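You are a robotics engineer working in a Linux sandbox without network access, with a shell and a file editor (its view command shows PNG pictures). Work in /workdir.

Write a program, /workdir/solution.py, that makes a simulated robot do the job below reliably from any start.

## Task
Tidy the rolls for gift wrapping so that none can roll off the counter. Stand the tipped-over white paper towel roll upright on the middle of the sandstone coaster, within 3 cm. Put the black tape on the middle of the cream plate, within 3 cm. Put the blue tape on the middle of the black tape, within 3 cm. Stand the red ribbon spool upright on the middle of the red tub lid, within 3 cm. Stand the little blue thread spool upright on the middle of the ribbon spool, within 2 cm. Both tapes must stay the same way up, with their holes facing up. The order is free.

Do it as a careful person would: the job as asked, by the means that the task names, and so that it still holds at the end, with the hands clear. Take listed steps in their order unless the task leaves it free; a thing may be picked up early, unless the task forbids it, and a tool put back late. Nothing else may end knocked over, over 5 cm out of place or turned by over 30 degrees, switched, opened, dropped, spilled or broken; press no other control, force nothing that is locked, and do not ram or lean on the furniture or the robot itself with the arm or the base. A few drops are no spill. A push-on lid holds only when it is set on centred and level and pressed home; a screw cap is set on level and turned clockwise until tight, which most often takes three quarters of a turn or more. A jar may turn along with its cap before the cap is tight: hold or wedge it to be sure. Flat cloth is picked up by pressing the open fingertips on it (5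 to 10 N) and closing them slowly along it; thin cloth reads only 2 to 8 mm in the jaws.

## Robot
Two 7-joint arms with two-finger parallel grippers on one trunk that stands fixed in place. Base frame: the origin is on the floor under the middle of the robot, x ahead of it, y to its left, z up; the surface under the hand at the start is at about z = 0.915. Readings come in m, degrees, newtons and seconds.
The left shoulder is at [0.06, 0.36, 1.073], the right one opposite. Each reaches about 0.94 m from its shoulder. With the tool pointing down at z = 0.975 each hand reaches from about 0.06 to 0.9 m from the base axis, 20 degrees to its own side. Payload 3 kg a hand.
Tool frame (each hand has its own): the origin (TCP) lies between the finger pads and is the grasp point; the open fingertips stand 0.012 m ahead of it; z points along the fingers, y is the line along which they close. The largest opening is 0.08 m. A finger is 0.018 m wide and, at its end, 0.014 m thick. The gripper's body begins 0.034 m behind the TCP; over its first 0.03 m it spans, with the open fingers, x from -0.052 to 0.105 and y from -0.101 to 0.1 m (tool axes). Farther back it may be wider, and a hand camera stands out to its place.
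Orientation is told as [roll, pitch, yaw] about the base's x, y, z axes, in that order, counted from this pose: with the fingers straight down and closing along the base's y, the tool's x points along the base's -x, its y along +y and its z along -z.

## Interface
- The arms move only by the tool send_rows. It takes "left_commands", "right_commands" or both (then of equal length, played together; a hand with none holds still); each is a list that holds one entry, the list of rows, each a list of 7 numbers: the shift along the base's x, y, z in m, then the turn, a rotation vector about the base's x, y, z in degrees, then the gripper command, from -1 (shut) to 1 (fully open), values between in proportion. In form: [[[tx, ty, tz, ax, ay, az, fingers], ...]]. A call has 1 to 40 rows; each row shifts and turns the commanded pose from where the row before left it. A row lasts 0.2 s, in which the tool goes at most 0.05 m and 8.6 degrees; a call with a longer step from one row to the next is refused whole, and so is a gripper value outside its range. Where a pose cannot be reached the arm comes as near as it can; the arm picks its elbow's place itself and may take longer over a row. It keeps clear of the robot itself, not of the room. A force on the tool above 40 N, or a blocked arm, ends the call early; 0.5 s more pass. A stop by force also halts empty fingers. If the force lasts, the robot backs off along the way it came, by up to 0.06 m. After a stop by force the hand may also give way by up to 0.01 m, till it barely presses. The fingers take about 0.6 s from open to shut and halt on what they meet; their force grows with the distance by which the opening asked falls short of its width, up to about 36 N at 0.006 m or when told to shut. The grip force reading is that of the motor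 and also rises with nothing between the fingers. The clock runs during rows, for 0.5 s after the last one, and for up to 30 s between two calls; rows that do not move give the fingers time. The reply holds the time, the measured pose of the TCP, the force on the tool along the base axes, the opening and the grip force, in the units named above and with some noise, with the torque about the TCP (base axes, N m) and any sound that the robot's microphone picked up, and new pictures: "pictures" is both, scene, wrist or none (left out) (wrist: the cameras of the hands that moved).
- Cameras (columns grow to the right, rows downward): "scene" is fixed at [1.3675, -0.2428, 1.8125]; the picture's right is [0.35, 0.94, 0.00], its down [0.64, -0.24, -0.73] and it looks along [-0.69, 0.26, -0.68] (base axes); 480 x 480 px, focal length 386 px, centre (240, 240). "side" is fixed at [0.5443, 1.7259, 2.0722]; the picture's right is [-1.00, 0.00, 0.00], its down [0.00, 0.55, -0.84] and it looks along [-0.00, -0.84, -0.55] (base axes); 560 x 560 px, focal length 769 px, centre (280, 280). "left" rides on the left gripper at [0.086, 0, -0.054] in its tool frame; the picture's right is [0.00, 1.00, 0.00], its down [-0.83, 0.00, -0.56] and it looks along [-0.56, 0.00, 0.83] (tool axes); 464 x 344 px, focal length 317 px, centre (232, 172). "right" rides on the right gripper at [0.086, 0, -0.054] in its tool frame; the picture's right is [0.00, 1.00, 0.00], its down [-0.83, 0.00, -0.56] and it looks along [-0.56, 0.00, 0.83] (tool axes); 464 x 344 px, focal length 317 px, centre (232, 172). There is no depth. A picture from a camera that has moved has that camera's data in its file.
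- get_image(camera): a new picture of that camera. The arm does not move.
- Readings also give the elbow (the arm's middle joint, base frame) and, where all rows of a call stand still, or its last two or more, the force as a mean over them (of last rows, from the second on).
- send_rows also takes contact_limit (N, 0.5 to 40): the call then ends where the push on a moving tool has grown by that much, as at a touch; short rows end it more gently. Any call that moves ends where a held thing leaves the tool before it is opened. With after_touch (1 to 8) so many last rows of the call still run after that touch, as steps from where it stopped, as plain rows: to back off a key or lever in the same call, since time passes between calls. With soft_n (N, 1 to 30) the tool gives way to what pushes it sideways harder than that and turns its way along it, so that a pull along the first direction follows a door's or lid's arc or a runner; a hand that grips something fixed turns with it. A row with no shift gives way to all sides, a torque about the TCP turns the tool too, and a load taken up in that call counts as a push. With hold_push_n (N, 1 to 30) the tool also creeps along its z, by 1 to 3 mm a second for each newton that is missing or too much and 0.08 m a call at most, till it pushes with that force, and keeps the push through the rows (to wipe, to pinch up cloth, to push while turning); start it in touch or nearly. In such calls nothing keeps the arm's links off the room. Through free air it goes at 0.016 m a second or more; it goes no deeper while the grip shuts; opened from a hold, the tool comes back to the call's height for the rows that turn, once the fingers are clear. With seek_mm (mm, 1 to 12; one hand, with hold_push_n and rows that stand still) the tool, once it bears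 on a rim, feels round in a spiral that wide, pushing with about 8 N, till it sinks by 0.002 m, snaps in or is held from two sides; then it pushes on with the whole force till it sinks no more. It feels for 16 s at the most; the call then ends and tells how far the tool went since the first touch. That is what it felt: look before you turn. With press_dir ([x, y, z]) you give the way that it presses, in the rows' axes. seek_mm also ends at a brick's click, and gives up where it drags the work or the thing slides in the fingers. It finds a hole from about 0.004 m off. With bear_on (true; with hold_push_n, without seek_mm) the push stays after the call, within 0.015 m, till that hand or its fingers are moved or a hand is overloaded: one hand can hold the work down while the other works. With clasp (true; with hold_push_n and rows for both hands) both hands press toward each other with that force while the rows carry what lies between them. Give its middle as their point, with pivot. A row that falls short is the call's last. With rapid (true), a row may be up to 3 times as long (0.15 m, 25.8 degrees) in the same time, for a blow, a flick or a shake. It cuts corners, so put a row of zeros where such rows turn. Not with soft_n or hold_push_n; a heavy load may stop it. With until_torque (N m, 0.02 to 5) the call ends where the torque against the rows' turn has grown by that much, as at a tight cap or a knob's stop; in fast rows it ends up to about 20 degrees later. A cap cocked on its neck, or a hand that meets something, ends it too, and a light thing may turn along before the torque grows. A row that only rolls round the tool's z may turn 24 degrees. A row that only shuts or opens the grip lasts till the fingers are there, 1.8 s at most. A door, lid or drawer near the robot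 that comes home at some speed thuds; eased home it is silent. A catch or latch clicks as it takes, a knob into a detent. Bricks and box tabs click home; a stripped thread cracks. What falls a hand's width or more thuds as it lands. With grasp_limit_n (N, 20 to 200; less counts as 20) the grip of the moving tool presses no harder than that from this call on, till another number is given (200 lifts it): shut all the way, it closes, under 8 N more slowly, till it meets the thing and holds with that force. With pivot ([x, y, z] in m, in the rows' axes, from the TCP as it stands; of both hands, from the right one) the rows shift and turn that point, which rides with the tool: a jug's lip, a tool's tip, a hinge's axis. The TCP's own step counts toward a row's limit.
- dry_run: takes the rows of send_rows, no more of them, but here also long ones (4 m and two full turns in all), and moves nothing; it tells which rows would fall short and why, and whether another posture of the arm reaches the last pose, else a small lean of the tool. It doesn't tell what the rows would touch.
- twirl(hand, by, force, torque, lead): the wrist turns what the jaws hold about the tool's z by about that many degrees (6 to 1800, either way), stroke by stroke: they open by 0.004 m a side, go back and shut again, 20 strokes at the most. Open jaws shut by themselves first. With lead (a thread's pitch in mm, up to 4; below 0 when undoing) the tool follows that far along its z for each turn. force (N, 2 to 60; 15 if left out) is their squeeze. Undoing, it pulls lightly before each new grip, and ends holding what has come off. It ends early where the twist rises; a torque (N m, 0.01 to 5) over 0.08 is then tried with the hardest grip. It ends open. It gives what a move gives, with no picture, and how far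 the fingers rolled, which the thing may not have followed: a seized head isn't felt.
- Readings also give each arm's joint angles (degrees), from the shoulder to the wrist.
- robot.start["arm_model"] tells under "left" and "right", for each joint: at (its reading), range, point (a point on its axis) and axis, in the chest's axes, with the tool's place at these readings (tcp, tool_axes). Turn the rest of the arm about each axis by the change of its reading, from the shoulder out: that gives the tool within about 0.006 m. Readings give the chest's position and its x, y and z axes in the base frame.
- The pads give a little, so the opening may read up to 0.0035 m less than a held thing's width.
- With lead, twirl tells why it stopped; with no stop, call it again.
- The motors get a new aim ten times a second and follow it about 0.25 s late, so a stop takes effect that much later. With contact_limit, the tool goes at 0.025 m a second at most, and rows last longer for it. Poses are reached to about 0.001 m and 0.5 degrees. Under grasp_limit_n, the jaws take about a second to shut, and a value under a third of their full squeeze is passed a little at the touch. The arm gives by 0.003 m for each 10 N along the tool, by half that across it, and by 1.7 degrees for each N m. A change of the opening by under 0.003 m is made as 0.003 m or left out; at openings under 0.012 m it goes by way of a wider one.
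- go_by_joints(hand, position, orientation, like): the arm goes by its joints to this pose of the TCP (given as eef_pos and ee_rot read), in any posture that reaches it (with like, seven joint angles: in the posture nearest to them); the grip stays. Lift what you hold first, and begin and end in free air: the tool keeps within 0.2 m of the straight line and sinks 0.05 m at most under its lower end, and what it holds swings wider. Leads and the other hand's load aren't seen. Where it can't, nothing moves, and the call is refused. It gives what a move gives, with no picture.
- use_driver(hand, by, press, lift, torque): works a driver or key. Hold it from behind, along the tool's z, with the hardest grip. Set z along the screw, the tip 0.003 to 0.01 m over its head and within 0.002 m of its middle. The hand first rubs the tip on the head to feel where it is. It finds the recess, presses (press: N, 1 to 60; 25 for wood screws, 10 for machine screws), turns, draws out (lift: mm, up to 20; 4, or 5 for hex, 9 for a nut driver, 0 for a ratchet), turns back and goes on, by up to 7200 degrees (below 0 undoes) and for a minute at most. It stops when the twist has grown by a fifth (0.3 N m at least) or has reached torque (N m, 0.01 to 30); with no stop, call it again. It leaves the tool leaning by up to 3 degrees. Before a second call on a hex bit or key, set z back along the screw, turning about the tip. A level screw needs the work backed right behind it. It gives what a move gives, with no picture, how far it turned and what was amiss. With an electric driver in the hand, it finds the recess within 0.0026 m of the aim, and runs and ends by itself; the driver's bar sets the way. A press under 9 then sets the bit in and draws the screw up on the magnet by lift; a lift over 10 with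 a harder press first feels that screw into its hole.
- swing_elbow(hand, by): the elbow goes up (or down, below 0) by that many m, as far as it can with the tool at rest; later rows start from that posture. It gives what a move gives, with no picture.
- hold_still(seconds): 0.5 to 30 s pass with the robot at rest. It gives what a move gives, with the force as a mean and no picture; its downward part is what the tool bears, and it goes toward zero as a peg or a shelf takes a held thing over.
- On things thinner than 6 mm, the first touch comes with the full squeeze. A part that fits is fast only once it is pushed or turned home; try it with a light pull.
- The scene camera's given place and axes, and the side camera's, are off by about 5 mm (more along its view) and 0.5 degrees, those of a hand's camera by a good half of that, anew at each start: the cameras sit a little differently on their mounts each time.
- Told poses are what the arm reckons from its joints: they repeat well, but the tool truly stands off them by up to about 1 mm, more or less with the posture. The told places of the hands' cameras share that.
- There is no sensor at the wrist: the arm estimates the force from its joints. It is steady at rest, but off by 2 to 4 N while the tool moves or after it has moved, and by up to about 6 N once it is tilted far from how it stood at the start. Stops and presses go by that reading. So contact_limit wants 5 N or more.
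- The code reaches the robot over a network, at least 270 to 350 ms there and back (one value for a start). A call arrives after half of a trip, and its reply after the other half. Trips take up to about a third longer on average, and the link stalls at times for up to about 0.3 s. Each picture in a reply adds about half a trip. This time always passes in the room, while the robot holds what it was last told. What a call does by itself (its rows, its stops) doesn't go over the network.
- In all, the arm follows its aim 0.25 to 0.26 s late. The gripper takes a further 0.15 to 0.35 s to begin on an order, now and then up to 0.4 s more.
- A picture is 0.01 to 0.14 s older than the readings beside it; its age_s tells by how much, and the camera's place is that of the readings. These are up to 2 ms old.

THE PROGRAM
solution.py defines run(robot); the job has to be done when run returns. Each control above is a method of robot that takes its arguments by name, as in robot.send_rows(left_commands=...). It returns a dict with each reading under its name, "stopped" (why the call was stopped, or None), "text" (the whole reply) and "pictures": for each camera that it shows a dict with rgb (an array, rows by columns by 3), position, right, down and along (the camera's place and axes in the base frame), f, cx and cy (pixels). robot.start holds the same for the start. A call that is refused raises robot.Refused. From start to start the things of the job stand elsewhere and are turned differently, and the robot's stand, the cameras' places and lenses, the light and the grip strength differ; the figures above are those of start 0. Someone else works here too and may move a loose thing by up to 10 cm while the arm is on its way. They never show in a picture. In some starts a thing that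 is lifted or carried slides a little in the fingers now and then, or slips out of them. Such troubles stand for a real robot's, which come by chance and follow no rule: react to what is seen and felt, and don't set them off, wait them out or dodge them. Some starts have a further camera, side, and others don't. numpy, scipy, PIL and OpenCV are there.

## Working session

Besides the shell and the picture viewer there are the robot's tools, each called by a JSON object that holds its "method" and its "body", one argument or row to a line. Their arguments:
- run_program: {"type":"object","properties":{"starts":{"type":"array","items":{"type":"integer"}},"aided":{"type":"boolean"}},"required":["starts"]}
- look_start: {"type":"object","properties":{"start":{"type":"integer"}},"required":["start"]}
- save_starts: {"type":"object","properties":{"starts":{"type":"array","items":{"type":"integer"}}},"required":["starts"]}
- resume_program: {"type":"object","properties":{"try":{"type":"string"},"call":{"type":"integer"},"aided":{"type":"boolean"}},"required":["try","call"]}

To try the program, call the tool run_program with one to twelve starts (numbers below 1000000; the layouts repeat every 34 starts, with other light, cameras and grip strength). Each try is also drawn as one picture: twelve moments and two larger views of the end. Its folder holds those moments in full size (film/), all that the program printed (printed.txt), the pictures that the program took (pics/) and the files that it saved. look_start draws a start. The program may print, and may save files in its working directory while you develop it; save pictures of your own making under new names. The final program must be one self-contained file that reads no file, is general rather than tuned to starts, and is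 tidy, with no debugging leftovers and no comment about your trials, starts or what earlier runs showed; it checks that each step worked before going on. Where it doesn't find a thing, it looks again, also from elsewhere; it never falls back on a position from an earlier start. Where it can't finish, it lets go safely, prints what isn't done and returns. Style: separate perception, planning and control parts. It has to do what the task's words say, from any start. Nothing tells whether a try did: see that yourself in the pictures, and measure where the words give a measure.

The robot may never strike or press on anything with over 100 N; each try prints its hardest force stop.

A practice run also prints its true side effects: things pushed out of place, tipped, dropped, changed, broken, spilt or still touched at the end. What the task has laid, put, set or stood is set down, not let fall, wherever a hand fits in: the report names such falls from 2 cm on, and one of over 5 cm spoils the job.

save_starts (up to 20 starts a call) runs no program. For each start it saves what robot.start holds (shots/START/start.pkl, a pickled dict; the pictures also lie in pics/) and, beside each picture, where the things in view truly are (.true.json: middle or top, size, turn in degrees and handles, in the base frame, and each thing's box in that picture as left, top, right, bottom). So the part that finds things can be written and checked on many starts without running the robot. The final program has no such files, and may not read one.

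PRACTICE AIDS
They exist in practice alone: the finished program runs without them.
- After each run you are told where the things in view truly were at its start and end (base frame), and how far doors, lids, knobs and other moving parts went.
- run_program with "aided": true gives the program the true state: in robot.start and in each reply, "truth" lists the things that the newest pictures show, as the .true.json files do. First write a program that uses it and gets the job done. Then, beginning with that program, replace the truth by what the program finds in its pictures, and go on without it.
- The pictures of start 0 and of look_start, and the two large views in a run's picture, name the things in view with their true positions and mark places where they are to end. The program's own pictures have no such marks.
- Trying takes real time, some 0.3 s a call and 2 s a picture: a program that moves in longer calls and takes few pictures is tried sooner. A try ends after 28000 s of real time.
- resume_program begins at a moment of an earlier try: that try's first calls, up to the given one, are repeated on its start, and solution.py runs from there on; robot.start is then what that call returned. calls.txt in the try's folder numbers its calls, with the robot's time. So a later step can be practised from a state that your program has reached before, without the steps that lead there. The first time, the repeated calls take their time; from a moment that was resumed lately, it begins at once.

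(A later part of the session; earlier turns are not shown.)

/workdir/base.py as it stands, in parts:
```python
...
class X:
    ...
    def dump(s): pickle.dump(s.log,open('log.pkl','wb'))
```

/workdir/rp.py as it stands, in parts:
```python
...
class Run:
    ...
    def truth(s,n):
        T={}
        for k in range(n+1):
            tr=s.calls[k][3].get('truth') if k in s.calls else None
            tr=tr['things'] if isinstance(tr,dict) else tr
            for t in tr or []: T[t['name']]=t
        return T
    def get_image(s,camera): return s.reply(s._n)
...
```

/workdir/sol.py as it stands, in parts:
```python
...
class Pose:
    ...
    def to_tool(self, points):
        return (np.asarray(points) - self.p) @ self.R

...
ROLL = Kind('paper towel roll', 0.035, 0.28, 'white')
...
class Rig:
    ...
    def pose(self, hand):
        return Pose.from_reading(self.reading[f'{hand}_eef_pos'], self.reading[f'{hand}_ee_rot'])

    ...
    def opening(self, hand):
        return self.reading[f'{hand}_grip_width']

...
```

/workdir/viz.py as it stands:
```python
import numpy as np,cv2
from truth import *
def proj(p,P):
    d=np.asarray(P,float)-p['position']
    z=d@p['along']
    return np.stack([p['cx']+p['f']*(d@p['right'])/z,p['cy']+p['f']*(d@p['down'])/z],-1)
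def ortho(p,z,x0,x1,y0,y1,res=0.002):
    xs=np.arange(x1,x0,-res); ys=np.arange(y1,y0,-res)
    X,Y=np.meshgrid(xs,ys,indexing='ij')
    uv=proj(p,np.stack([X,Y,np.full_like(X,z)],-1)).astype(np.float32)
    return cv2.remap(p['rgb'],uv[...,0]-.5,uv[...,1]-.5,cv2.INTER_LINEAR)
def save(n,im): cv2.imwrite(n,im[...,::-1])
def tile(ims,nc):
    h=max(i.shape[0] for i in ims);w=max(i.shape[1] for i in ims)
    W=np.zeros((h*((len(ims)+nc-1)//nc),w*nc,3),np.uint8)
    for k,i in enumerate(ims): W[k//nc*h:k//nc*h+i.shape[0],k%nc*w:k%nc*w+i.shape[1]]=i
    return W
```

View /workdir/v.png

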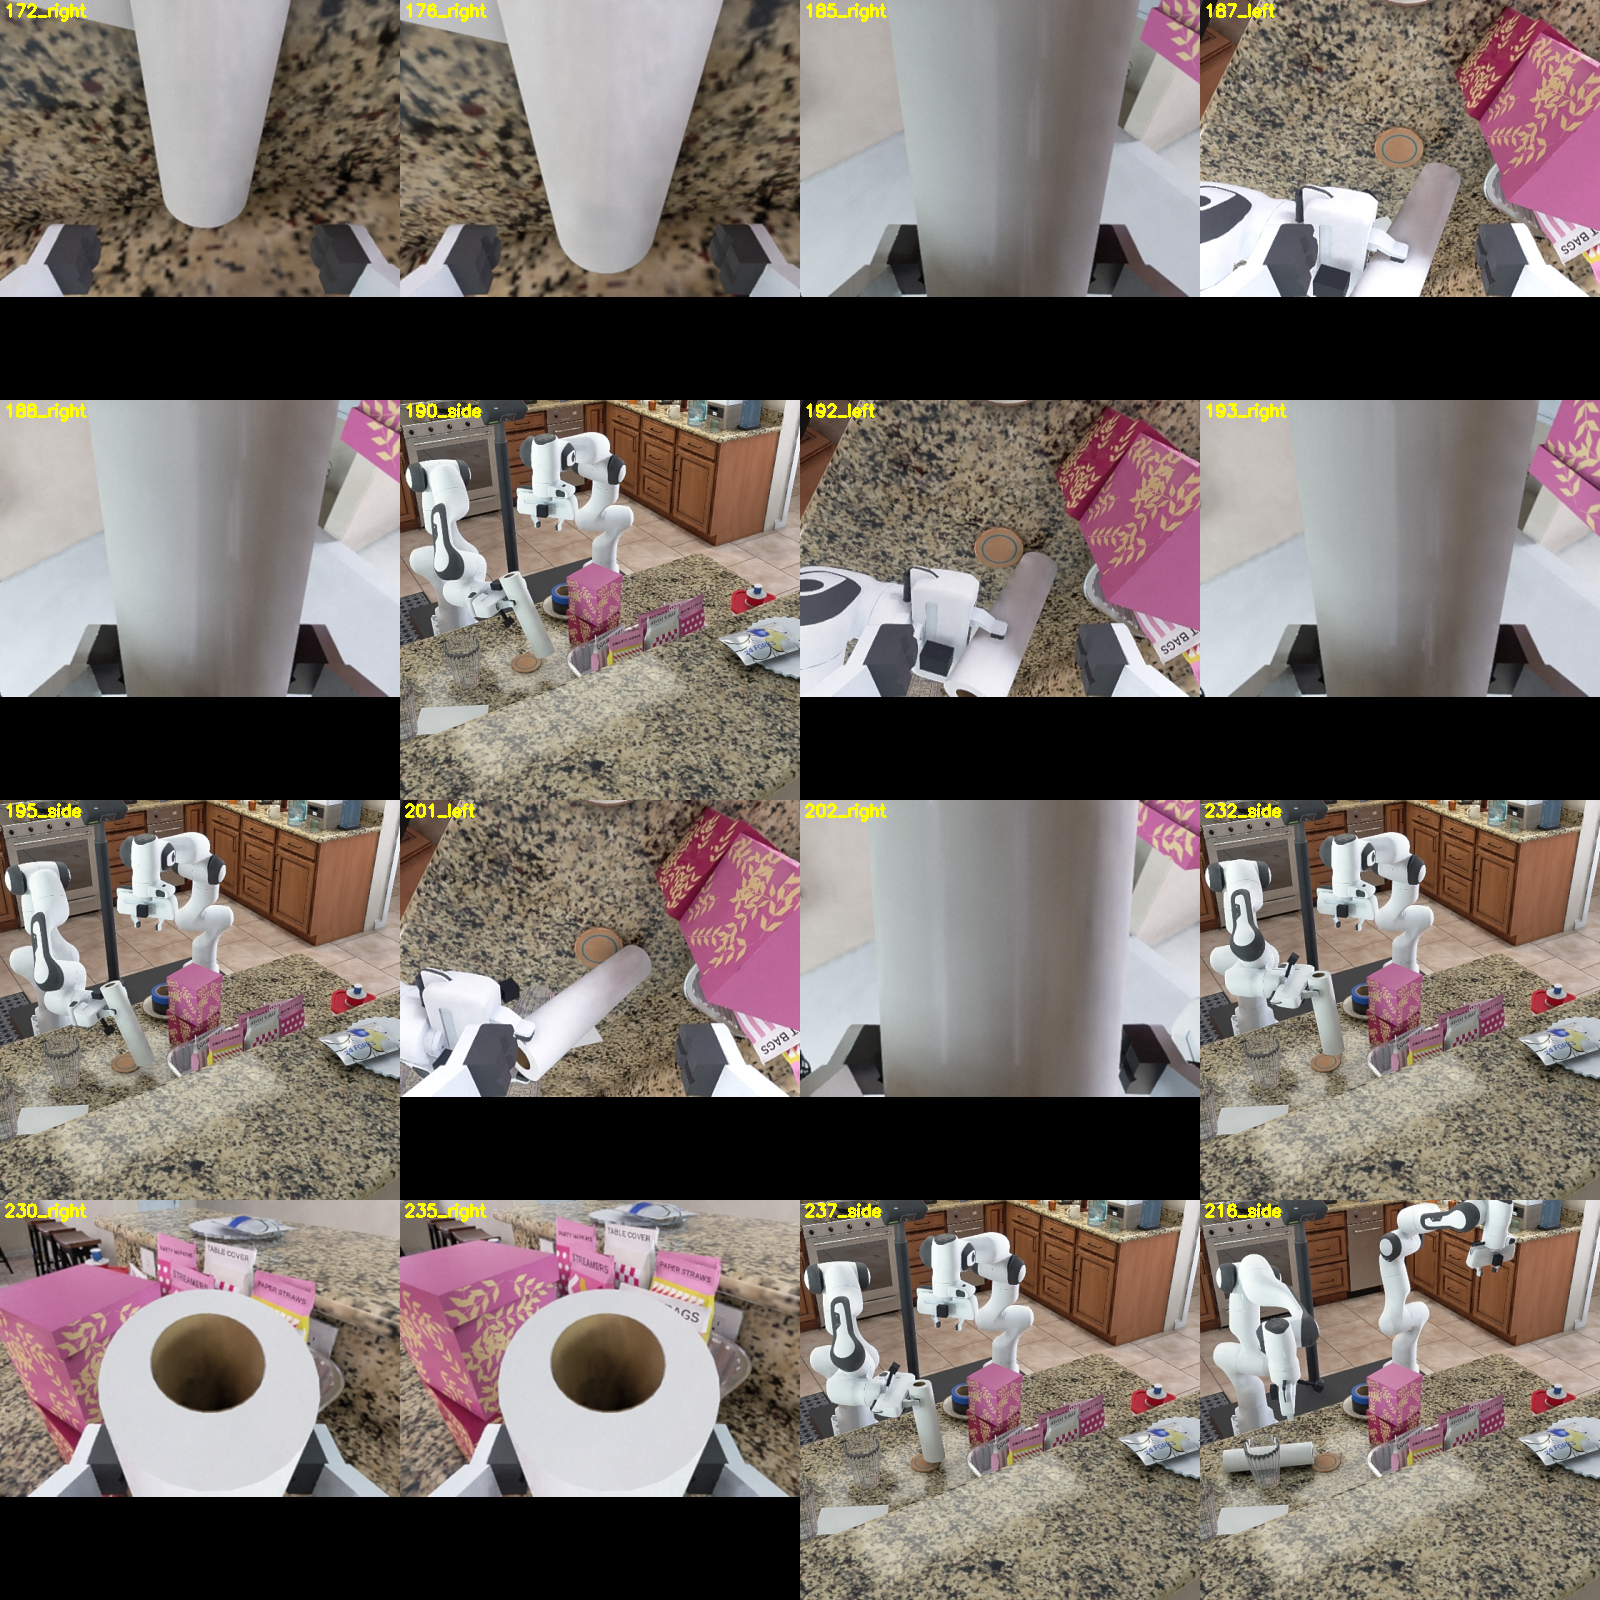

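```bash
cd /workdir && ls t_ih*; cat t_ih5.py; sed -n 60,100p rp.py; grep -n -A28 "def in_hand" src_018/*.py src_0*/d_sight.py 2>/dev/null | head -60; ls -d src_*
```

```text
t_ih.py
t_ih2.py
t_ih3.py
t_ih4.py
t_ih5.py
from rp import *
D=pickle.load(open('/tmp/ih.pkl','rb'))
def mk(d):
    s=Shot.__new__(Shot); vars(s).update(d); return s
miss=0;n=0
for d in D:
    if d['n']==187 and d['st']=='133': continue
    sh=[mk(s) for s in d['shots'] if s['camera']==d['hand']][0]
    pose=Pose(*d['pose']); L=Thing(ROLL,*d['load']); tt=d['truth']['tilt']; tt=min(tt,180-tt)
    f=turned_in_jaws(sh,pose,L,0.0545)
    if f or tt>2: print(d['run'],d['st'],tt,f and round(f.out_of_tool(pose).lean,1))
    if tt<2:
      for a in (-15,-8,8,15):
        T=turn([0,1,0],a); f=turned_in_jaws(sh,pose,Thing(ROLL,T@L.centre,T@L.axis),0.0545); n+=1
        if not f: miss+=1
        elif f.out_of_tool(pose).lean>3.5: print('bad',d['run'],d['st'],a,f.out_of_tool(pose).lean)
print(miss,n)
    def load(s,e):
        n,_,name,st=e; j=s.job
        args=s.un(st['args']); kw={k:s.un(v) for k,v in st['kw'].items()}; s.at(n)
        j.things.clear(); j.things.update({t.kind:t for t in s.un(st['things'])})
        j.rig.loads={h:s.un(l) for h,l in st['loads'].items()}
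        return args,kw
    def state(s,n,name,k=0):
        return s.load([e for e in s.states if e[0]==n and e[2]==name][k])
def overlay(sh,things=(),mask=True):
    im=sh.rgb.copy()
    if mask: im[sh.usable==0]=im[sh.usable==0]//4*3+np.uint8([60,0,0])
    for t,col in zip(things,[(0,255,0),(255,0,255),(0,255,255),(255,255,0)]*3):
        if t:
          for p in sh.project(t.rims(count=24)): cv2.circle(im,tuple(np.clip(p,-999,999).astype(int).tolist()),1,col,-1)
    return im
src_018
src_019
```

```bash
cd /workdir && cat t_ih.py | head -50; ls -la /tmp/ih.pkl; grep -n "in_hand" -r --include=*.py . | head; 
```

```text
from rp import *
r=Run('017',133)
(hand,shots),_=r.state(178,'in_hand'); j=r.job
held=j.rig.held(hand); f=j.scene.in_hand(hand,shots).out_of_tool(j.rig.pose(hand))
ims=[overlay(s,[held,f]) for s in shots]
ims+= [np.dstack([s.colours['white']]*3) for s in shots]
save('v.png',tile(ims,4))
for t in (held,f):
  sq=replace(ROLL,radius=0.9*ROLL.radius)
  g=Guesses(sq,t.centre[None],t.axis)
  print([np.round(np.ravel(g.contrast(s,0.006,12)),2) for s in shots],g.evidence(shots,0.006,12))
-rw-r--r-- 1 agent agent 656299302 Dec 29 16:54 /tmp/ih.pkl
./t1.py:5:    e=[e for e in r.states if e[2]=='in_hand'][0]; (hand,shots),_=r.load(e); held=r.job.rig.held(hand)
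./e1.py:3:s=s[:s.index('\n    def in_hand(')]+'''
./e1.py:63:sub('dev.py',"('find','track','in_hand','look_closely','confirm')","('find','track','look_closely','confirm')")
./e1.py:65:sub('dev.py',"            shown=r.out_of_tool(self.rig.pose(a[0])) if name=='in_hand' and r else r\n","            shown=[r,self.rig.held(a[0])] if name=='has_turned' else r\n")
./t_ih2.py:6:    if int(run)<7 or not os.path.exists(d+'/log.pkl') or 'in_hand' not in open(d+'/log.txt').read(): continue
./t_ih2.py:8:    for e in [e for e in r.states if e[2]=='in_hand']:
./t_inhand.py:5:    for e in [e for e in r.states if e[2]=='in_hand'][:1]:
./t_inhand.py:10:            f=j.scene.in_hand(hand,shots); d=j.scene.dbg
./t_ih.py:3:(hand,shots),_=r.state(178,'in_hand'); j=r.job
./t_ih.py:4:held=j.rig.held(hand); f=j.scene.in_hand(hand,shots).out_of_tool(j.rig.pose(hand))
```

```bash
cd /workdir && rm /tmp/ih.pkl; cat > t_ih6.py <<'E'
from rp import *
out=[]
for d in sorted(glob.glob('runs/0*_start*')):
    run,st=os.path.basename(d).split('_start')
    if int(run)<7 or not os.path.exists(d+'/log.pkl'): continue
    try: r=Run(run,st)
    except Exception as e: print(d,e); continue
    seen=set()
    for e in r.states:
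        if e[2]!='track': continue
        L=[(h,l) for h,l in e[3]['loads'].items() if l and l[1]==ROLL.name]
        if not L: continue
        hand=L[0][0]
        try: (kind,shots),_=r.load(e)
        except Exception as x: print(d,x); continue
        load=r.job.rig.loads[hand]; pose=r.job.rig.pose(hand)
        T=r.truth(e[0]).get('paper towel roll')
        if not T: continue
        key=tuple(np.round(load.centre,4))
        first=key not in seen; seen.add(key)
        if not first: continue
        tt=min(T['tilt'],180-T['tilt']); c=pose.to_tool(np.array(T['centre']))
        print(run,st,e[0],'along %.0f'%(1000*load.centre@load.axis),'axis',load.axis.round(2),'tilt',tt,'dc',(1000*(c-load.centre)).round(0),'w %.1f F %.0f'%(r.job.rig.opening(hand)*1000,r.job.rig.reading[hand+'_grasp_force']),flush=True)
        S=[]
        for s in shots:
            v=dict(vars(s)); v['colours']=None; v['maps']={}; v['rgb']=cv2.imencode('.jpg',s.rgb,[1,95])[1]; v['usable']=cv2.imencode('.png',s.usable)[1]; S.append(v)
        out.append(dict(run=run,st=st,n=e[0],hand=hand,pose=(pose.p,pose.R),load=(load.centre,load.axis),truth=T,shots=S,opening=r.job.rig.opening(hand),counter=r.job.cameras.counter))
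pickle.dump(out,open('/tmp/ih6.pkl','wb'))
E
timeout 560 python3 t_ih6.py > ih6.txt 2>&1; wc -l ih6.txt; awk '{for(i=1;i<=NF;i++) if($i=="tilt" && $(i+1)>=2) print}' ih6.txt; awk '{a=$5<0?-$5:$5; b=int((a+10)/20)*20; n[b]++} END{for(k in n) print k,n[k]}' ih6.txt | sort -n
```

```text
92 ih6.txt
007 17 146 along -79 axis [-1.    0.   -0.06] tilt 2 dc [ 7.  1. -7.] w 54.6 F 36
007 21 164 along -26 axis [-0.99  0.   -0.14] tilt 2 dc [-3.  1.  2.] w 54.2 F 38
008 26 202 along -20 axis [ 0.98 -0.   -0.21] tilt 2 dc [-4. -0. -3.] w 55.4 F 29
008 32 165 along -20 axis [ 1. -0.  0.] tilt 2 dc [ 2.  1. -1.] w 55.9 F 29
009 23 237 along -20 axis [-0.98 -0.   -0.2 ] tilt 4 dc [-1.  1.  3.] w 54.8 F 28
009 31 170 along -10 axis [ 1.    0.01 -0.05] tilt 3 dc [-9. -0.  0.] w 54.3 F 37
017 133 231 along -20 axis [-0.99 -0.   -0.11] tilt 2 dc [ 4. -1.  2.] w 54.7 F 29
018 129 166 along -60 axis [-1. -0.  0.] tilt 3 dc [ 0. -0.  3.] w 53.7 F 36
019 179 228 along -118 axis [ 0.    0.01 -1.  ] tilt 2 dc [-2. -3. -1.] w 55.6 F 33
019 180 197 along 20 axis [ 0.99 -0.    0.1 ] tilt 3 dc [-1. -1.  2.] w 54.5 F 36
0 34
20 26
40 7
60 10
80 7
120 8
```

```bash
cd /workdir && cp solution.py final_020.py && cat > solution.py <<'E'
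import pickle
def run(robot):
    out=[robot.start]
    for c in ('left','right','scene','side'): out.append(robot.get_image(camera=c))
    pickle.dump(out,open('grab.pkl','wb'))
    for t in out[-1].get('truth') or []:
        if isinstance(t,dict) and 'roll' in t['name']: print(t)
    print({k:v for k,v in out[-1].items() if k.startswith('right')})
E
```

```text
(no output)
```

{"method": "resume_program", "body": {
  "try": "020_start215",
  "call": 162,
  "aided": true
}}

```text
start 215: the program ran to its end; ended at 353 s after 4 calls; force stops 0; side effects: paper towel roll is still touched; picture: runs/021_start215/film.png
truly, at the start (base frame, m): paper towel roll middle [0.819, -0.478, 0.951], turned 76.0 degrees; sandstone coaster middle [0.617, -0.292, 0.918], turned 129.0 degrees; duct tape middle [0.371, -0.238, 0.939], turned -38.0 degrees; side plate middle [0.394, -0.016, 0.924], turned -176.0 degrees; masking tape middle [0.514, 0.204, 0.927], turned 92.0 degrees; ribbon spool middle [0.401, 0.396, 0.935], turned -132.0 degrees; food tub lid middle [0.849, 0.493, 1.013], turned 46.0 degrees; thread spool middle [0.518, 0.449, 0.931], turned 1.0 degrees; gift box lid middle [0.642, -0.041, 1.174], turned -72.0 degrees; pink gift box middle [0.642, -0.041, 1.118], turned -72.0 degrees; gift box lid middle [0.638, -0.045, 1.038], turned -81.0 degrees; pink gift box middle [0.638, -0.045, 0.981], turned -81.0 degrees; cake candles pack middle [0.806, -0.09, 1.008], turned -84.0 degrees; treat bags pack middle [0.855, -0.12, 1.02], turned -76.0 degrees; ribbed tumbler middle [0.6, -0.488, 0.989], turned -14.0 degrees; paper straws pack middle [0.92, -0.105, 1.041], turned -94.0 degrees
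truly, at the end (base frame, m): paper towel roll middle [0.636, -0.28, 1.115], turned 50.0 degrees; sandstone coaster middle [0.617, -0.292, 0.918], turned 129.0 degrees; duct tape middle [0.395, -0.016, 0.945], turned 37.0 degrees; side plate middle [0.394, -0.016, 0.924], turned -176.0 degrees; masking tape middle [0.394, -0.016, 0.982], turned 77.0 degrees; ribbon spool middle [0.85, 0.493, 1.038], turned 123.0 degrees; food tub lid middle [0.849, 0.493, 1.013], turned 46.0 degrees; thread spool middle [0.852, 0.493, 1.074], turned -104.0 degrees; gift box lid middle [0.642, -0.041, 1.174], turned -72.0 degrees; pink gift box middle [0.642, -0.041, 1.118], turned -72.0 degrees; ribbed tumbler middle [0.6, -0.488, 0.989], turned -14.0 degrees; gift box lid middle [0.638, -0.045, 1.038], turned -81.0 degrees; pink gift box middle [0.638, -0.045, 0.981], turned -81.0 degrees; cake candles pack middle [0.806, -0.09, 1.008], turned -84.0 degrees; treat bags pack middle [0.855, -0.12, 1.02], turned -76.0 degrees; paper straws pack middle [0.92, -0.105, 1.041], turned -94.0 degrees
truly, parts that move: end cabinet drawer slides from 0 (shut) to 420 (open) mm: 0 at the start, 0 to 0 on the way, 0 at the end
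{'name': 'paper towel roll', 'centre': [0.636, -0.28, 1.115], 'size': [0.072, 0.068, 0.28], 'yaw': 50.0, 'tilt': 23, 'foot_top_z': [0.969, 1.262]}
{}
```

{"method": "resume_program", "body": {
  "try": "020_start215",
  "call": 201,
  "aided": true
}}

```text
start 215: the program ran to its end; ended at 436 s after 4 calls; force stops 0; side effects: paper towel roll is still touched; picture: runs/022_start215/film.png
truly, at the start (base frame, m): paper towel roll middle [0.819, -0.478, 0.951], turned 76.0 degrees; sandstone coaster middle [0.617, -0.292, 0.918], turned 129.0 degrees; duct tape middle [0.371, -0.238, 0.939], turned -38.0 degrees; side plate middle [0.394, -0.016, 0.924], turned -176.0 degrees; masking tape middle [0.514, 0.204, 0.927], turned 92.0 degrees; ribbon spool middle [0.401, 0.396, 0.935], turned -132.0 degrees; food tub lid middle [0.849, 0.493, 1.013], turned 46.0 degrees; thread spool middle [0.518, 0.449, 0.931], turned 1.0 degrees; gift box lid middle [0.642, -0.041, 1.174], turned -72.0 degrees; pink gift box middle [0.642, -0.041, 1.118], turned -72.0 degrees; gift box lid middle [0.638, -0.045, 1.038], turned -81.0 degrees; pink gift box middle [0.638, -0.045, 0.981], turned -81.0 degrees; cake candles pack middle [0.806, -0.09, 1.008], turned -84.0 degrees; treat bags pack middle [0.855, -0.12, 1.02], turned -76.0 degrees; ribbed tumbler middle [0.6, -0.488, 0.989], turned -14.0 degrees; paper straws pack middle [0.92, -0.105, 1.041], turned -94.0 degrees
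truly, at the end (base frame, m): paper towel roll middle [0.621, -0.284, 1.114], turned -77.0 degrees; sandstone coaster middle [0.612, -0.292, 0.918], turned 133.0 degrees; duct tape middle [0.395, -0.016, 0.945], turned 37.0 degrees; side plate middle [0.394, -0.016, 0.924], turned -176.0 degrees; masking tape middle [0.394, -0.016, 0.982], turned 77.0 degrees; ribbon spool middle [0.85, 0.493, 1.038], turned 123.0 degrees; food tub lid middle [0.849, 0.493, 1.013], turned 46.0 degrees; thread spool middle [0.852, 0.493, 1.074], turned -104.0 degrees; gift box lid middle [0.642, -0.041, 1.174], turned -72.0 degrees; pink gift box middle [0.642, -0.041, 1.118], turned -72.0 degrees; ribbed tumbler middle [0.6, -0.488, 0.989], turned -14.0 degrees; gift box lid middle [0.638, -0.045, 1.038], turned -81.0 degrees; pink gift box middle [0.638, -0.045, 0.981], turned -81.0 degrees; cake candles pack middle [0.806, -0.09, 1.008], turned -84.0 degrees; treat bags pack middle [0.855, -0.12, 1.02], turned -76.0 degrees; paper straws pack middle [0.92, -0.105, 1.041], turned -94.0 degrees
{'name': 'paper towel roll', 'centre': [0.621, -0.284, 1.114], 'size': [0.072, 0.068, 0.28], 'yaw': -77.0, 'tilt': 177, 'foot_top_z': [0.972, 1.256]}
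{}
```

```bash
cd /workdir; cat > solution.py <<'E'
import numpy as np
from scipy.spatial.transform import Rotation
def run(robot):
    def show(tag,r):
        p=robot.get_image(camera='side')
        robot.get_image(camera='left'); robot.get_image(camera='right')
        print(tag,r.get('right_eef_pos'),r.get('right_ee_rot'),r.get('right_force'),r.get('right_grip_width'),r.get('right_grasp_force'),(r.get('stopped') or '')[:150],[(t['centre'],t['tilt']) for t in p['truth'] if 'roll' in t['name'] or 'coaster' in t['name']])
    r=robot.start; show('start',r)
    R=Rotation.from_euler('xyz',r['right_ee_rot'],degrees=True).as_matrix()@np.diag([-1.,1,-1])
    r=robot.send_rows(right_commands=[[[0,0,0,0,0,0,1.]]]); show('open',r)
    z=R[:,2]
    r=robot.send_rows(right_commands=[[[*map(float,-0.014*z),0,0,0,1.]]]); show('back',r)
    r=robot.send_rows(right_commands=[[[*map(float,-0.0115*z),0,0,0,1.]]*4]); show('back2',r)
E
```

```text
(no output)
```

{"method": "resume_program", "body": {
  "try": "020_start215",
  "call": 211,
  "aided": true
}}

```text
start 215: the program ran to its end; ended at 453 s after 15 calls; force stops 0; side effects: none; picture: runs/023_start215/film.png
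truly, at the start (base frame, m): paper towel roll middle [0.819, -0.478, 0.951], turned 76.0 degrees; sandstone coaster middle [0.617, -0.292, 0.918], turned 129.0 degrees; duct tape middle [0.371, -0.238, 0.939], turned -38.0 degrees; side plate middle [0.394, -0.016, 0.924], turned -176.0 degrees; masking tape middle [0.514, 0.204, 0.927], turned 92.0 degrees; ribbon spool middle [0.401, 0.396, 0.935], turned -132.0 degrees; food tub lid middle [0.849, 0.493, 1.013], turned 46.0 degrees; thread spool middle [0.518, 0.449, 0.931], turned 1.0 degrees; gift box lid middle [0.642, -0.041, 1.174], turned -72.0 degrees; pink gift box middle [0.642, -0.041, 1.118], turned -72.0 degrees; gift box lid middle [0.638, -0.045, 1.038], turned -81.0 degrees; pink gift box middle [0.638, -0.045, 0.981], turned -81.0 degrees; cake candles pack middle [0.806, -0.09, 1.008], turned -84.0 degrees; treat bags pack middle [0.855, -0.12, 1.02], turned -76.0 degrees; ribbed tumbler middle [0.6, -0.488, 0.989], turned -14.0 degrees; paper straws pack middle [0.92, -0.105, 1.041], turned -94.0 degrees
truly, at the end (base frame, m): paper towel roll middle [0.625, -0.28, 1.062], turned -77.0 degrees; sandstone coaster middle [0.612, -0.292, 0.918], turned 133.0 degrees; duct tape middle [0.395, -0.016, 0.945], turned 37.0 degrees; side plate middle [0.394, -0.016, 0.924], turned -176.0 degrees; masking tape middle [0.394, -0.016, 0.982], turned 77.0 degrees; ribbon spool middle [0.85, 0.493, 1.038], turned 123.0 degrees; food tub lid middle [0.849, 0.493, 1.013], turned 46.0 degrees; thread spool middle [0.852, 0.493, 1.074], turned -104.0 degrees; ribbed tumbler middle [0.6, -0.488, 0.989], turned -14.0 degrees; gift box lid middle [0.642, -0.041, 1.174], turned -72.0 degrees; pink gift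 box middle [0.642, -0.041, 1.118], turned -72.0 degrees; gift box lid middle [0.638, -0.045, 1.038], turned -81.0 degrees; pink gift box middle [0.638, -0.045, 0.981], turned -81.0 degrees; cake candles pack middle [0.806, -0.09, 1.008], turned -84.0 degrees; paper towel middle [0.73, -0.582, 0.915], its own corners [[0.639, -0.648, 0.915], [0.639, -0.648, 0.916], [0.733, -0.471, 0.916], [0.733, -0.471, 0.915]], 58% lying open; treat bags pack middle [0.855, -0.12, 1.02], turned -76.0 degrees
start [0.6126, -0.295, 1.1615] [-52.1, 89.7, 179.1] [2.0, 5.1, 4.2] 0.0543 29.0 stopped in row 7 (right hand): the force on the tool changed by as much as was asked; the commanded pose now lies on the row's line, as far along as t [([0.621, -0.284, 1.063], 177), ([0.612, -0.292, 0.918], 0)]
open [0.6126, -0.295, 1.1615] [-51.3, 89.7, 180.0] [2.0, 5.0, 3.9] 0.08 0.0  [([0.624, -0.281, 1.062], 180), ([0.612, -0.292, 0.918], 0)]
back [0.6034, -0.3053, 1.1613] [-49.5, 89.7, -178.3] [1.6, 5.1, 4.0] 0.08 0.0  [([0.625, -0.28, 1.062], 180), ([0.612, -0.292, 0.918], 0)]
back2 [0.5742, -0.3419, 1.1616] [-48.4, 89.7, -177.2] [2.5, 4.8, 3.6] 0.08 0.0  [([0.625, -0.28, 1.062], 180), ([0.612, -0.292, 0.918], 0)]
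```

```bash
cd /workdir; cat > solution.py <<'E'
import numpy as np
from scipy.spatial.transform import Rotation
def run(robot):
    def show(tag,r):
        print(tag,r['time_s'],r.get('right_eef_pos'),r.get('right_force'),r.get('right_grip_width'),(r.get('stopped') or '')[:50],[(t['centre'],t['tilt']) for t in r.get('truth') or [] if 'roll' in t['name']])
    r=robot.start; show('start',r)
    R=Rotation.from_euler('xyz',r['right_ee_rot'],degrees=True).as_matrix()@np.diag([-1.,1,-1])
    r=robot.send_rows(right_commands=[[[0,0,0,0,0,0,1.]]],pictures='wrist'); show('open',r)
    z=R[:,2]
    r=robot.send_rows(right_commands=[[[*map(float,-0.014*z),0,0,0,1.]]],pictures='wrist'); show('back',r)
    r=robot.send_rows(right_commands=[[[*map(float,-0.0115*z),0,0,0,1.]]*4],pictures='wrist'); show('back2',r)
    r=robot.send_rows(right_commands=[[[*map(float,-0.01*z+[0,0,.02]),0,0,0,1.]]*3],pictures='wrist'); show('back3',r)
    show('end',robot.get_image(camera='side'))
E
```

```text
(no output)
```

{"method": "resume_program", "body": {
  "try": "020_start215",
  "call": 211,
  "aided": true
}}

```text
start 215: the program crashed; ended at 450 s after 5 calls; force stops 0; side effects: none; picture: runs/024_start215/film.png
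truly, at the start (base frame, m): paper towel roll middle [0.819, -0.478, 0.951], turned 76.0 degrees; sandstone coaster middle [0.617, -0.292, 0.918], turned 129.0 degrees; duct tape middle [0.371, -0.238, 0.939], turned -38.0 degrees; side plate middle [0.394, -0.016, 0.924], turned -176.0 degrees; masking tape middle [0.514, 0.204, 0.927], turned 92.0 degrees; ribbon spool middle [0.401, 0.396, 0.935], turned -132.0 degrees; food tub lid middle [0.849, 0.493, 1.013], turned 46.0 degrees; thread spool middle [0.518, 0.449, 0.931], turned 1.0 degrees; gift box lid middle [0.642, -0.041, 1.174], turned -72.0 degrees; pink gift box middle [0.642, -0.041, 1.118], turned -72.0 degrees; gift box lid middle [0.638, -0.045, 1.038], turned -81.0 degrees; pink gift box middle [0.638, -0.045, 0.981], turned -81.0 degrees; cake candles pack middle [0.806, -0.09, 1.008], turned -84.0 degrees; treat bags pack middle [0.855, -0.12, 1.02], turned -76.0 degrees; ribbed tumbler middle [0.6, -0.488, 0.989], turned -14.0 degrees; paper straws pack middle [0.92, -0.105, 1.041], turned -94.0 degrees
truly, at the end (base frame, m): paper towel roll middle [0.625, -0.28, 1.062], turned -77.0 degrees; sandstone coaster middle [0.612, -0.292, 0.918], turned 133.0 degrees; duct tape middle [0.395, -0.016, 0.945], turned 37.0 degrees; side plate middle [0.394, -0.016, 0.924], turned -176.0 degrees; masking tape middle [0.394, -0.016, 0.982], turned 77.0 degrees; ribbon spool middle [0.85, 0.493, 1.038], turned 123.0 degrees; food tub lid middle [0.849, 0.493, 1.013], turned 46.0 degrees; thread spool middle [0.852, 0.493, 1.074], turned -104.0 degrees; gift box lid middle [0.642, -0.041, 1.174], turned -72.0 degrees; ribbed tumbler middle [0.6, -0.488, 0.989], turned -14.0 degrees; pink gift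 box middle [0.642, -0.041, 1.118], turned -72.0 degrees; gift box lid middle [0.638, -0.045, 1.038], turned -81.0 degrees; pink gift box middle [0.638, -0.045, 0.981], turned -81.0 degrees; paper towel middle [0.73, -0.582, 0.915], its own corners [[0.639, -0.648, 0.915], [0.639, -0.648, 0.916], [0.733, -0.471, 0.916], [0.733, -0.471, 0.915]], 58% lying open; cake candles pack middle [0.806, -0.09, 1.008], turned -84.0 degrees; treat bags pack middle [0.855, -0.12, 1.02], turned -76.0 degrees
start 442.6 [0.6126, -0.295, 1.1615] [2.0, 5.1, 4.2] 0.0543 stopped in row 7 (right hand): the force on the to [([0.621, -0.285, 1.063], 177)]
open 444.0 [0.6126, -0.295, 1.1615] [2.0, 5.0, 3.9] 0.08  [([0.627, -0.28, 1.062], 179)]
back 445.3 [0.6035, -0.3052, 1.1614] [2.1, 4.9, 4.0] 0.08  [([0.624, -0.28, 1.062], 180)]
back2 447.0 [0.5747, -0.3418, 1.1618] [2.2, 5.0, 2.6] 0.08  [([0.625, -0.28, 1.062], 180)]
back3 448.8 [0.5559, -0.3652, 1.2217] [2.6, 4.8, 2.4] 0.08  [([0.625, -0.28, 1.062], 180)]
Traceback (most recent call last):
  File "solution.py", line 13, in run
    show('end',robot.get_image(camera='side'))
    ~~~~^^^^^^^^^^^^^^^^^^^^^^^^^^^^^^^^^^^^^^
  File "solution.py", line 5, in show
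    print(tag,r['time_s'],r.get('right_eef_pos'),r.get('right_force'),r.get('right_grip_width'),(r.get('stopped') or '')[:50],[(t['centre'],t['tilt']) for t in r.get('truth') or [] if 'roll' in t['name']])
              ~^^^^^^^^^^
KeyError: 'time_s'
```

```bash
cd /workdir; cat > solution.py <<'E'
def run(robot):
    def show(tag,r):
        print(tag,r.get('time_s'),r.get('right_eef_pos'),r.get('right_ee_rot'),r.get('right_force'),r.get('right_grip_width'),(r.get('stopped') or '')[:50],[(t['centre'],t['tilt']) for t in r.get('truth') or [] if 'roll' in t['name']])
    show('start',robot.start)
    for c in ('right','side','left'): show(c,robot.get_image(camera=c))
E
```

```text
(no output)
```

{"method": "resume_program", "body": {
  "try": "020_start215",
  "call": 213,
  "aided": true
}}

```text
start 215: the program ran to its end; ended at 447 s after 3 calls; force stops 0; side effects: none; picture: runs/025_start215/film.png
truly, at the start (base frame, m): paper towel roll middle [0.819, -0.478, 0.951], turned 76.0 degrees; sandstone coaster middle [0.617, -0.292, 0.918], turned 129.0 degrees; duct tape middle [0.371, -0.238, 0.939], turned -38.0 degrees; side plate middle [0.394, -0.016, 0.924], turned -176.0 degrees; masking tape middle [0.514, 0.204, 0.927], turned 92.0 degrees; ribbon spool middle [0.401, 0.396, 0.935], turned -132.0 degrees; food tub lid middle [0.849, 0.493, 1.013], turned 46.0 degrees; thread spool middle [0.518, 0.449, 0.931], turned 1.0 degrees; gift box lid middle [0.642, -0.041, 1.174], turned -72.0 degrees; pink gift box middle [0.642, -0.041, 1.118], turned -72.0 degrees; gift box lid middle [0.638, -0.045, 1.038], turned -81.0 degrees; pink gift box middle [0.638, -0.045, 0.981], turned -81.0 degrees; cake candles pack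 middle [0.806, -0.09, 1.008], turned -84.0 degrees; treat bags pack middle [0.855, -0.12, 1.02], turned -76.0 degrees; ribbed tumbler middle [0.6, -0.488, 0.989], turned -14.0 degrees; paper straws pack middle [0.92, -0.105, 1.041], turned -94.0 degrees
truly, at the end (base frame, m): paper towel roll middle [0.625, -0.28, 1.062], turned -77.0 degrees; sandstone coaster middle [0.612, -0.292, 0.918], turned 133.0 degrees; duct tape middle [0.395, -0.016, 0.945], turned 37.0 degrees; side plate middle [0.394, -0.016, 0.924], turned -176.0 degrees; masking tape middle [0.394, -0.016, 0.982], turned 77.0 degrees; ribbon spool middle [0.85, 0.493, 1.038], turned 123.0 degrees; food tub lid middle [0.849, 0.493, 1.013], turned 46.0 degrees; thread spool middle [0.852, 0.493, 1.074], turned -104.0 degrees; gift box lid middle [0.642, -0.041, 1.174], turned -72.0 degrees; ribbed tumbler middle [0.6, -0.488, 0.989], turned -14.0 degrees; pink gift box middle [0.642, -0.041, 1.118], turned -72.0 degrees; gift box lid middle [0.638, -0.045, 1.038], turned -81.0 degrees; pink gift box middle [0.638, -0.045, 0.981], turned -81.0 degrees; cake candles pack middle [0.806, -0.09, 1.008], turned -84.0 degrees; treat bags pack middle [0.855, -0.12, 1.02], turned -76.0 degrees; paper towel middle [0.73, -0.582, 0.915], its own corners [[0.639, -0.648, 0.915], [0.639, -0.648, 0.916], [0.733, -0.471, 0.916], [0.733, -0.471, 0.915]], 58% lying open
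start 445.1 [0.6034, -0.3053, 1.1614] [-49.5, 89.7, -178.2] [2.0, 5.2, 4.0] 0.08  [([0.624, -0.281, 1.062], 179)]
right None None None None None  [([0.625, -0.28, 1.062], 180)]
side None None None None None  [([0.626, -0.279, 1.062], 180)]
left None None None None None  [([0.625, -0.28, 1.062], 180)]
```

{"method": "resume_program", "body": {
  "try": "020_start215",
  "call": 214,
  "aided": true
}}

```text
start 215: the program ran to its end; ended at 449 s after 3 calls; force stops 0; side effects: none; picture: runs/026_start215/film.png
truly, at the start (base frame, m): paper towel roll middle [0.819, -0.478, 0.951], turned 76.0 degrees; sandstone coaster middle [0.617, -0.292, 0.918], turned 129.0 degrees; duct tape middle [0.371, -0.238, 0.939], turned -38.0 degrees; side plate middle [0.394, -0.016, 0.924], turned -176.0 degrees; masking tape middle [0.514, 0.204, 0.927], turned 92.0 degrees; ribbon spool middle [0.401, 0.396, 0.935], turned -132.0 degrees; food tub lid middle [0.849, 0.493, 1.013], turned 46.0 degrees; thread spool middle [0.518, 0.449, 0.931], turned 1.0 degrees; gift box lid middle [0.642, -0.041, 1.174], turned -72.0 degrees; pink gift box middle [0.642, -0.041, 1.118], turned -72.0 degrees; gift box lid middle [0.638, -0.045, 1.038], turned -81.0 degrees; pink gift box middle [0.638, -0.045, 0.981], turned -81.0 degrees; cake candles pack middle [0.806, -0.09, 1.008], turned -84.0 degrees; treat bags pack middle [0.855, -0.12, 1.02], turned -76.0 degrees; ribbed tumbler middle [0.6, -0.488, 0.989], turned -14.0 degrees; paper straws pack middle [0.92, -0.105, 1.041], turned -94.0 degrees
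truly, at the end (base frame, m): paper towel roll middle [0.625, -0.28, 1.062], turned -77.0 degrees; sandstone coaster middle [0.612, -0.292, 0.918], turned 133.0 degrees; duct tape middle [0.395, -0.016, 0.945], turned 37.0 degrees; side plate middle [0.394, -0.016, 0.924], turned -176.0 degrees; masking tape middle [0.394, -0.016, 0.982], turned 77.0 degrees; ribbon spool middle [0.85, 0.493, 1.038], turned 123.0 degrees; food tub lid middle [0.849, 0.493, 1.013], turned 46.0 degrees; thread spool middle [0.852, 0.493, 1.074], turned -104.0 degrees; ribbed tumbler middle [0.6, -0.488, 0.989], turned -14.0 degrees; gift box lid middle [0.642, -0.041, 1.174], turned -72.0 degrees; pink gift box middle [0.642, -0.041, 1.118], turned -72.0 degrees; gift box lid middle [0.638, -0.045, 1.038], turned -81.0 degrees; pink gift box middle [0.638, -0.045, 0.981], turned -81.0 degrees; cake candles pack middle [0.806, -0.09, 1.008], turned -84.0 degrees; paper towel middle [0.73, -0.582, 0.915], its own corners [[0.639, -0.648, 0.915], [0.639, -0.648, 0.916], [0.733, -0.471, 0.916], [0.733, -0.471, 0.915]], 58% lying open; treat bags pack middle [0.855, -0.12, 1.02], turned -76.0 degrees
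start 446.8 [0.5742, -0.342, 1.1621] [-48.0, 89.7, -176.7] [2.6, 5.0, 3.3] 0.08  [([0.625, -0.28, 1.062], 180)]
right None None None None None  [([0.625, -0.28, 1.062], 180)]
side None None None None None  [([0.625, -0.28, 1.062], 180)]
left None None None None None  [([0.625, -0.28, 1.062], 180)]
```

{"method": "resume_program", "body": {
  "try": "020_start215",
  "call": 215,
  "aided": true
}}

```text
start 215: the program ran to its end; ended at 450 s after 3 calls; force stops 0; side effects: none; picture: runs/027_start215/film.png
truly, at the start (base frame, m): paper towel roll middle [0.819, -0.478, 0.951], turned 76.0 degrees; sandstone coaster middle [0.617, -0.292, 0.918], turned 129.0 degrees; duct tape middle [0.371, -0.238, 0.939], turned -38.0 degrees; side plate middle [0.394, -0.016, 0.924], turned -176.0 degrees; masking tape middle [0.514, 0.204, 0.927], turned 92.0 degrees; ribbon spool middle [0.401, 0.396, 0.935], turned -132.0 degrees; food tub lid middle [0.849, 0.493, 1.013], turned 46.0 degrees; thread spool middle [0.518, 0.449, 0.931], turned 1.0 degrees; gift box lid middle [0.642, -0.041, 1.174], turned -72.0 degrees; pink gift box middle [0.642, -0.041, 1.118], turned -72.0 degrees; gift box lid middle [0.638, -0.045, 1.038], turned -81.0 degrees; pink gift box middle [0.638, -0.045, 0.981], turned -81.0 degrees; cake candles pack middle [0.806, -0.09, 1.008], turned -84.0 degrees; treat bags pack middle [0.855, -0.12, 1.02], turned -76.0 degrees; ribbed tumbler middle [0.6, -0.488, 0.989], turned -14.0 degrees; paper straws pack middle [0.92, -0.105, 1.041], turned -94.0 degrees
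truly, at the end (base frame, m): paper towel roll middle [0.625, -0.28, 1.062], turned -77.0 degrees; sandstone coaster middle [0.612, -0.292, 0.918], turned 133.0 degrees; duct tape middle [0.395, -0.016, 0.945], turned 37.0 degrees; side plate middle [0.394, -0.016, 0.924], turned -176.0 degrees; masking tape middle [0.394, -0.016, 0.982], turned 77.0 degrees; ribbon spool middle [0.85, 0.493, 1.038], turned 123.0 degrees; food tub lid middle [0.849, 0.493, 1.013], turned 46.0 degrees; thread spool middle [0.852, 0.493, 1.074], turned -104.0 degrees; gift box lid middle [0.642, -0.041, 1.174], turned -72.0 degrees; ribbed tumbler middle [0.6, -0.488, 0.989], turned -14.0 degrees; pink gift box middle [0.642, -0.041, 1.118], turned -72.0 degrees; gift box lid middle [0.638, -0.045, 1.038], turned -81.0 degrees; pink gift box middle [0.638, -0.045, 0.981], turned -81.0 degrees; paper towel middle [0.73, -0.582, 0.915], its own corners [[0.639, -0.648, 0.915], [0.639, -0.648, 0.916], [0.733, -0.471, 0.916], [0.733, -0.471, 0.915]], 58% lying open; cake candles pack middle [0.806, -0.09, 1.008], turned -84.0 degrees; treat bags pack middle [0.855, -0.12, 1.02], turned -76.0 degrees
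start 448.2 [0.5559, -0.3654, 1.2215] [-68.9, 89.7, 162.3] [1.8, 4.9, 4.0] 0.08  [([0.625, -0.28, 1.062], 180)]
right None None None None None  [([0.625, -0.28, 1.062], 180)]
side None None None None None  [([0.625, -0.28, 1.062], 180)]
left None None None None None  [([0.625, -0.28, 1.062], 180)]
```

```bash
cd /workdir && cp final_020.py solution.py; ls runs/022_start215/pics/*.png runs/021_start215/pics/*.png runs/023_start215/pics/*.png | tr '\n' ' '; python3 - <<'E'
import cv2,glob,numpy as np
A=[cv2.imread(f'runs/020_start215/pics/{n}.png') for n in ('229_left','230_right','232_side')]
B=[cv2.imread(sorted(glob.glob(f'runs/022_start215/pics/*_{n}.png'))[-1]) for n in ('left','right','side')]
def f(L): return np.hstack([L[0],L[1],cv2.resize(L[2][200:372,100:332],None,fx=2,fy=2)])
cv2.imwrite('v.png',np.vstack([f(A),f(B)]))
E
```

```text
runs/021_start215/pics/195_left.png runs/021_start215/pics/196_right.png runs/021_start215/pics/197_scene.png runs/021_start215/pics/198_side.png runs/022_start215/pics/240_left.png runs/022_start215/pics/241_right.png runs/022_start215/pics/242_scene.png runs/022_start215/pics/243_side.png runs/023_start215/pics/252_side.png runs/023_start215/pics/253_left.png runs/023_start215/pics/254_right.png runs/023_start215/pics/256_side.png runs/023_start215/pics/257_left.png runs/023_start215/pics/258_right.png runs/023_start215/pics/260_side.png runs/023_start215/pics/261_left.png runs/023_start215/pics/262_right.png runs/023_start215/pics/264_side.png runs/023_start215/pics/266_left.png runs/023_start215/pics/267_right.png 
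```

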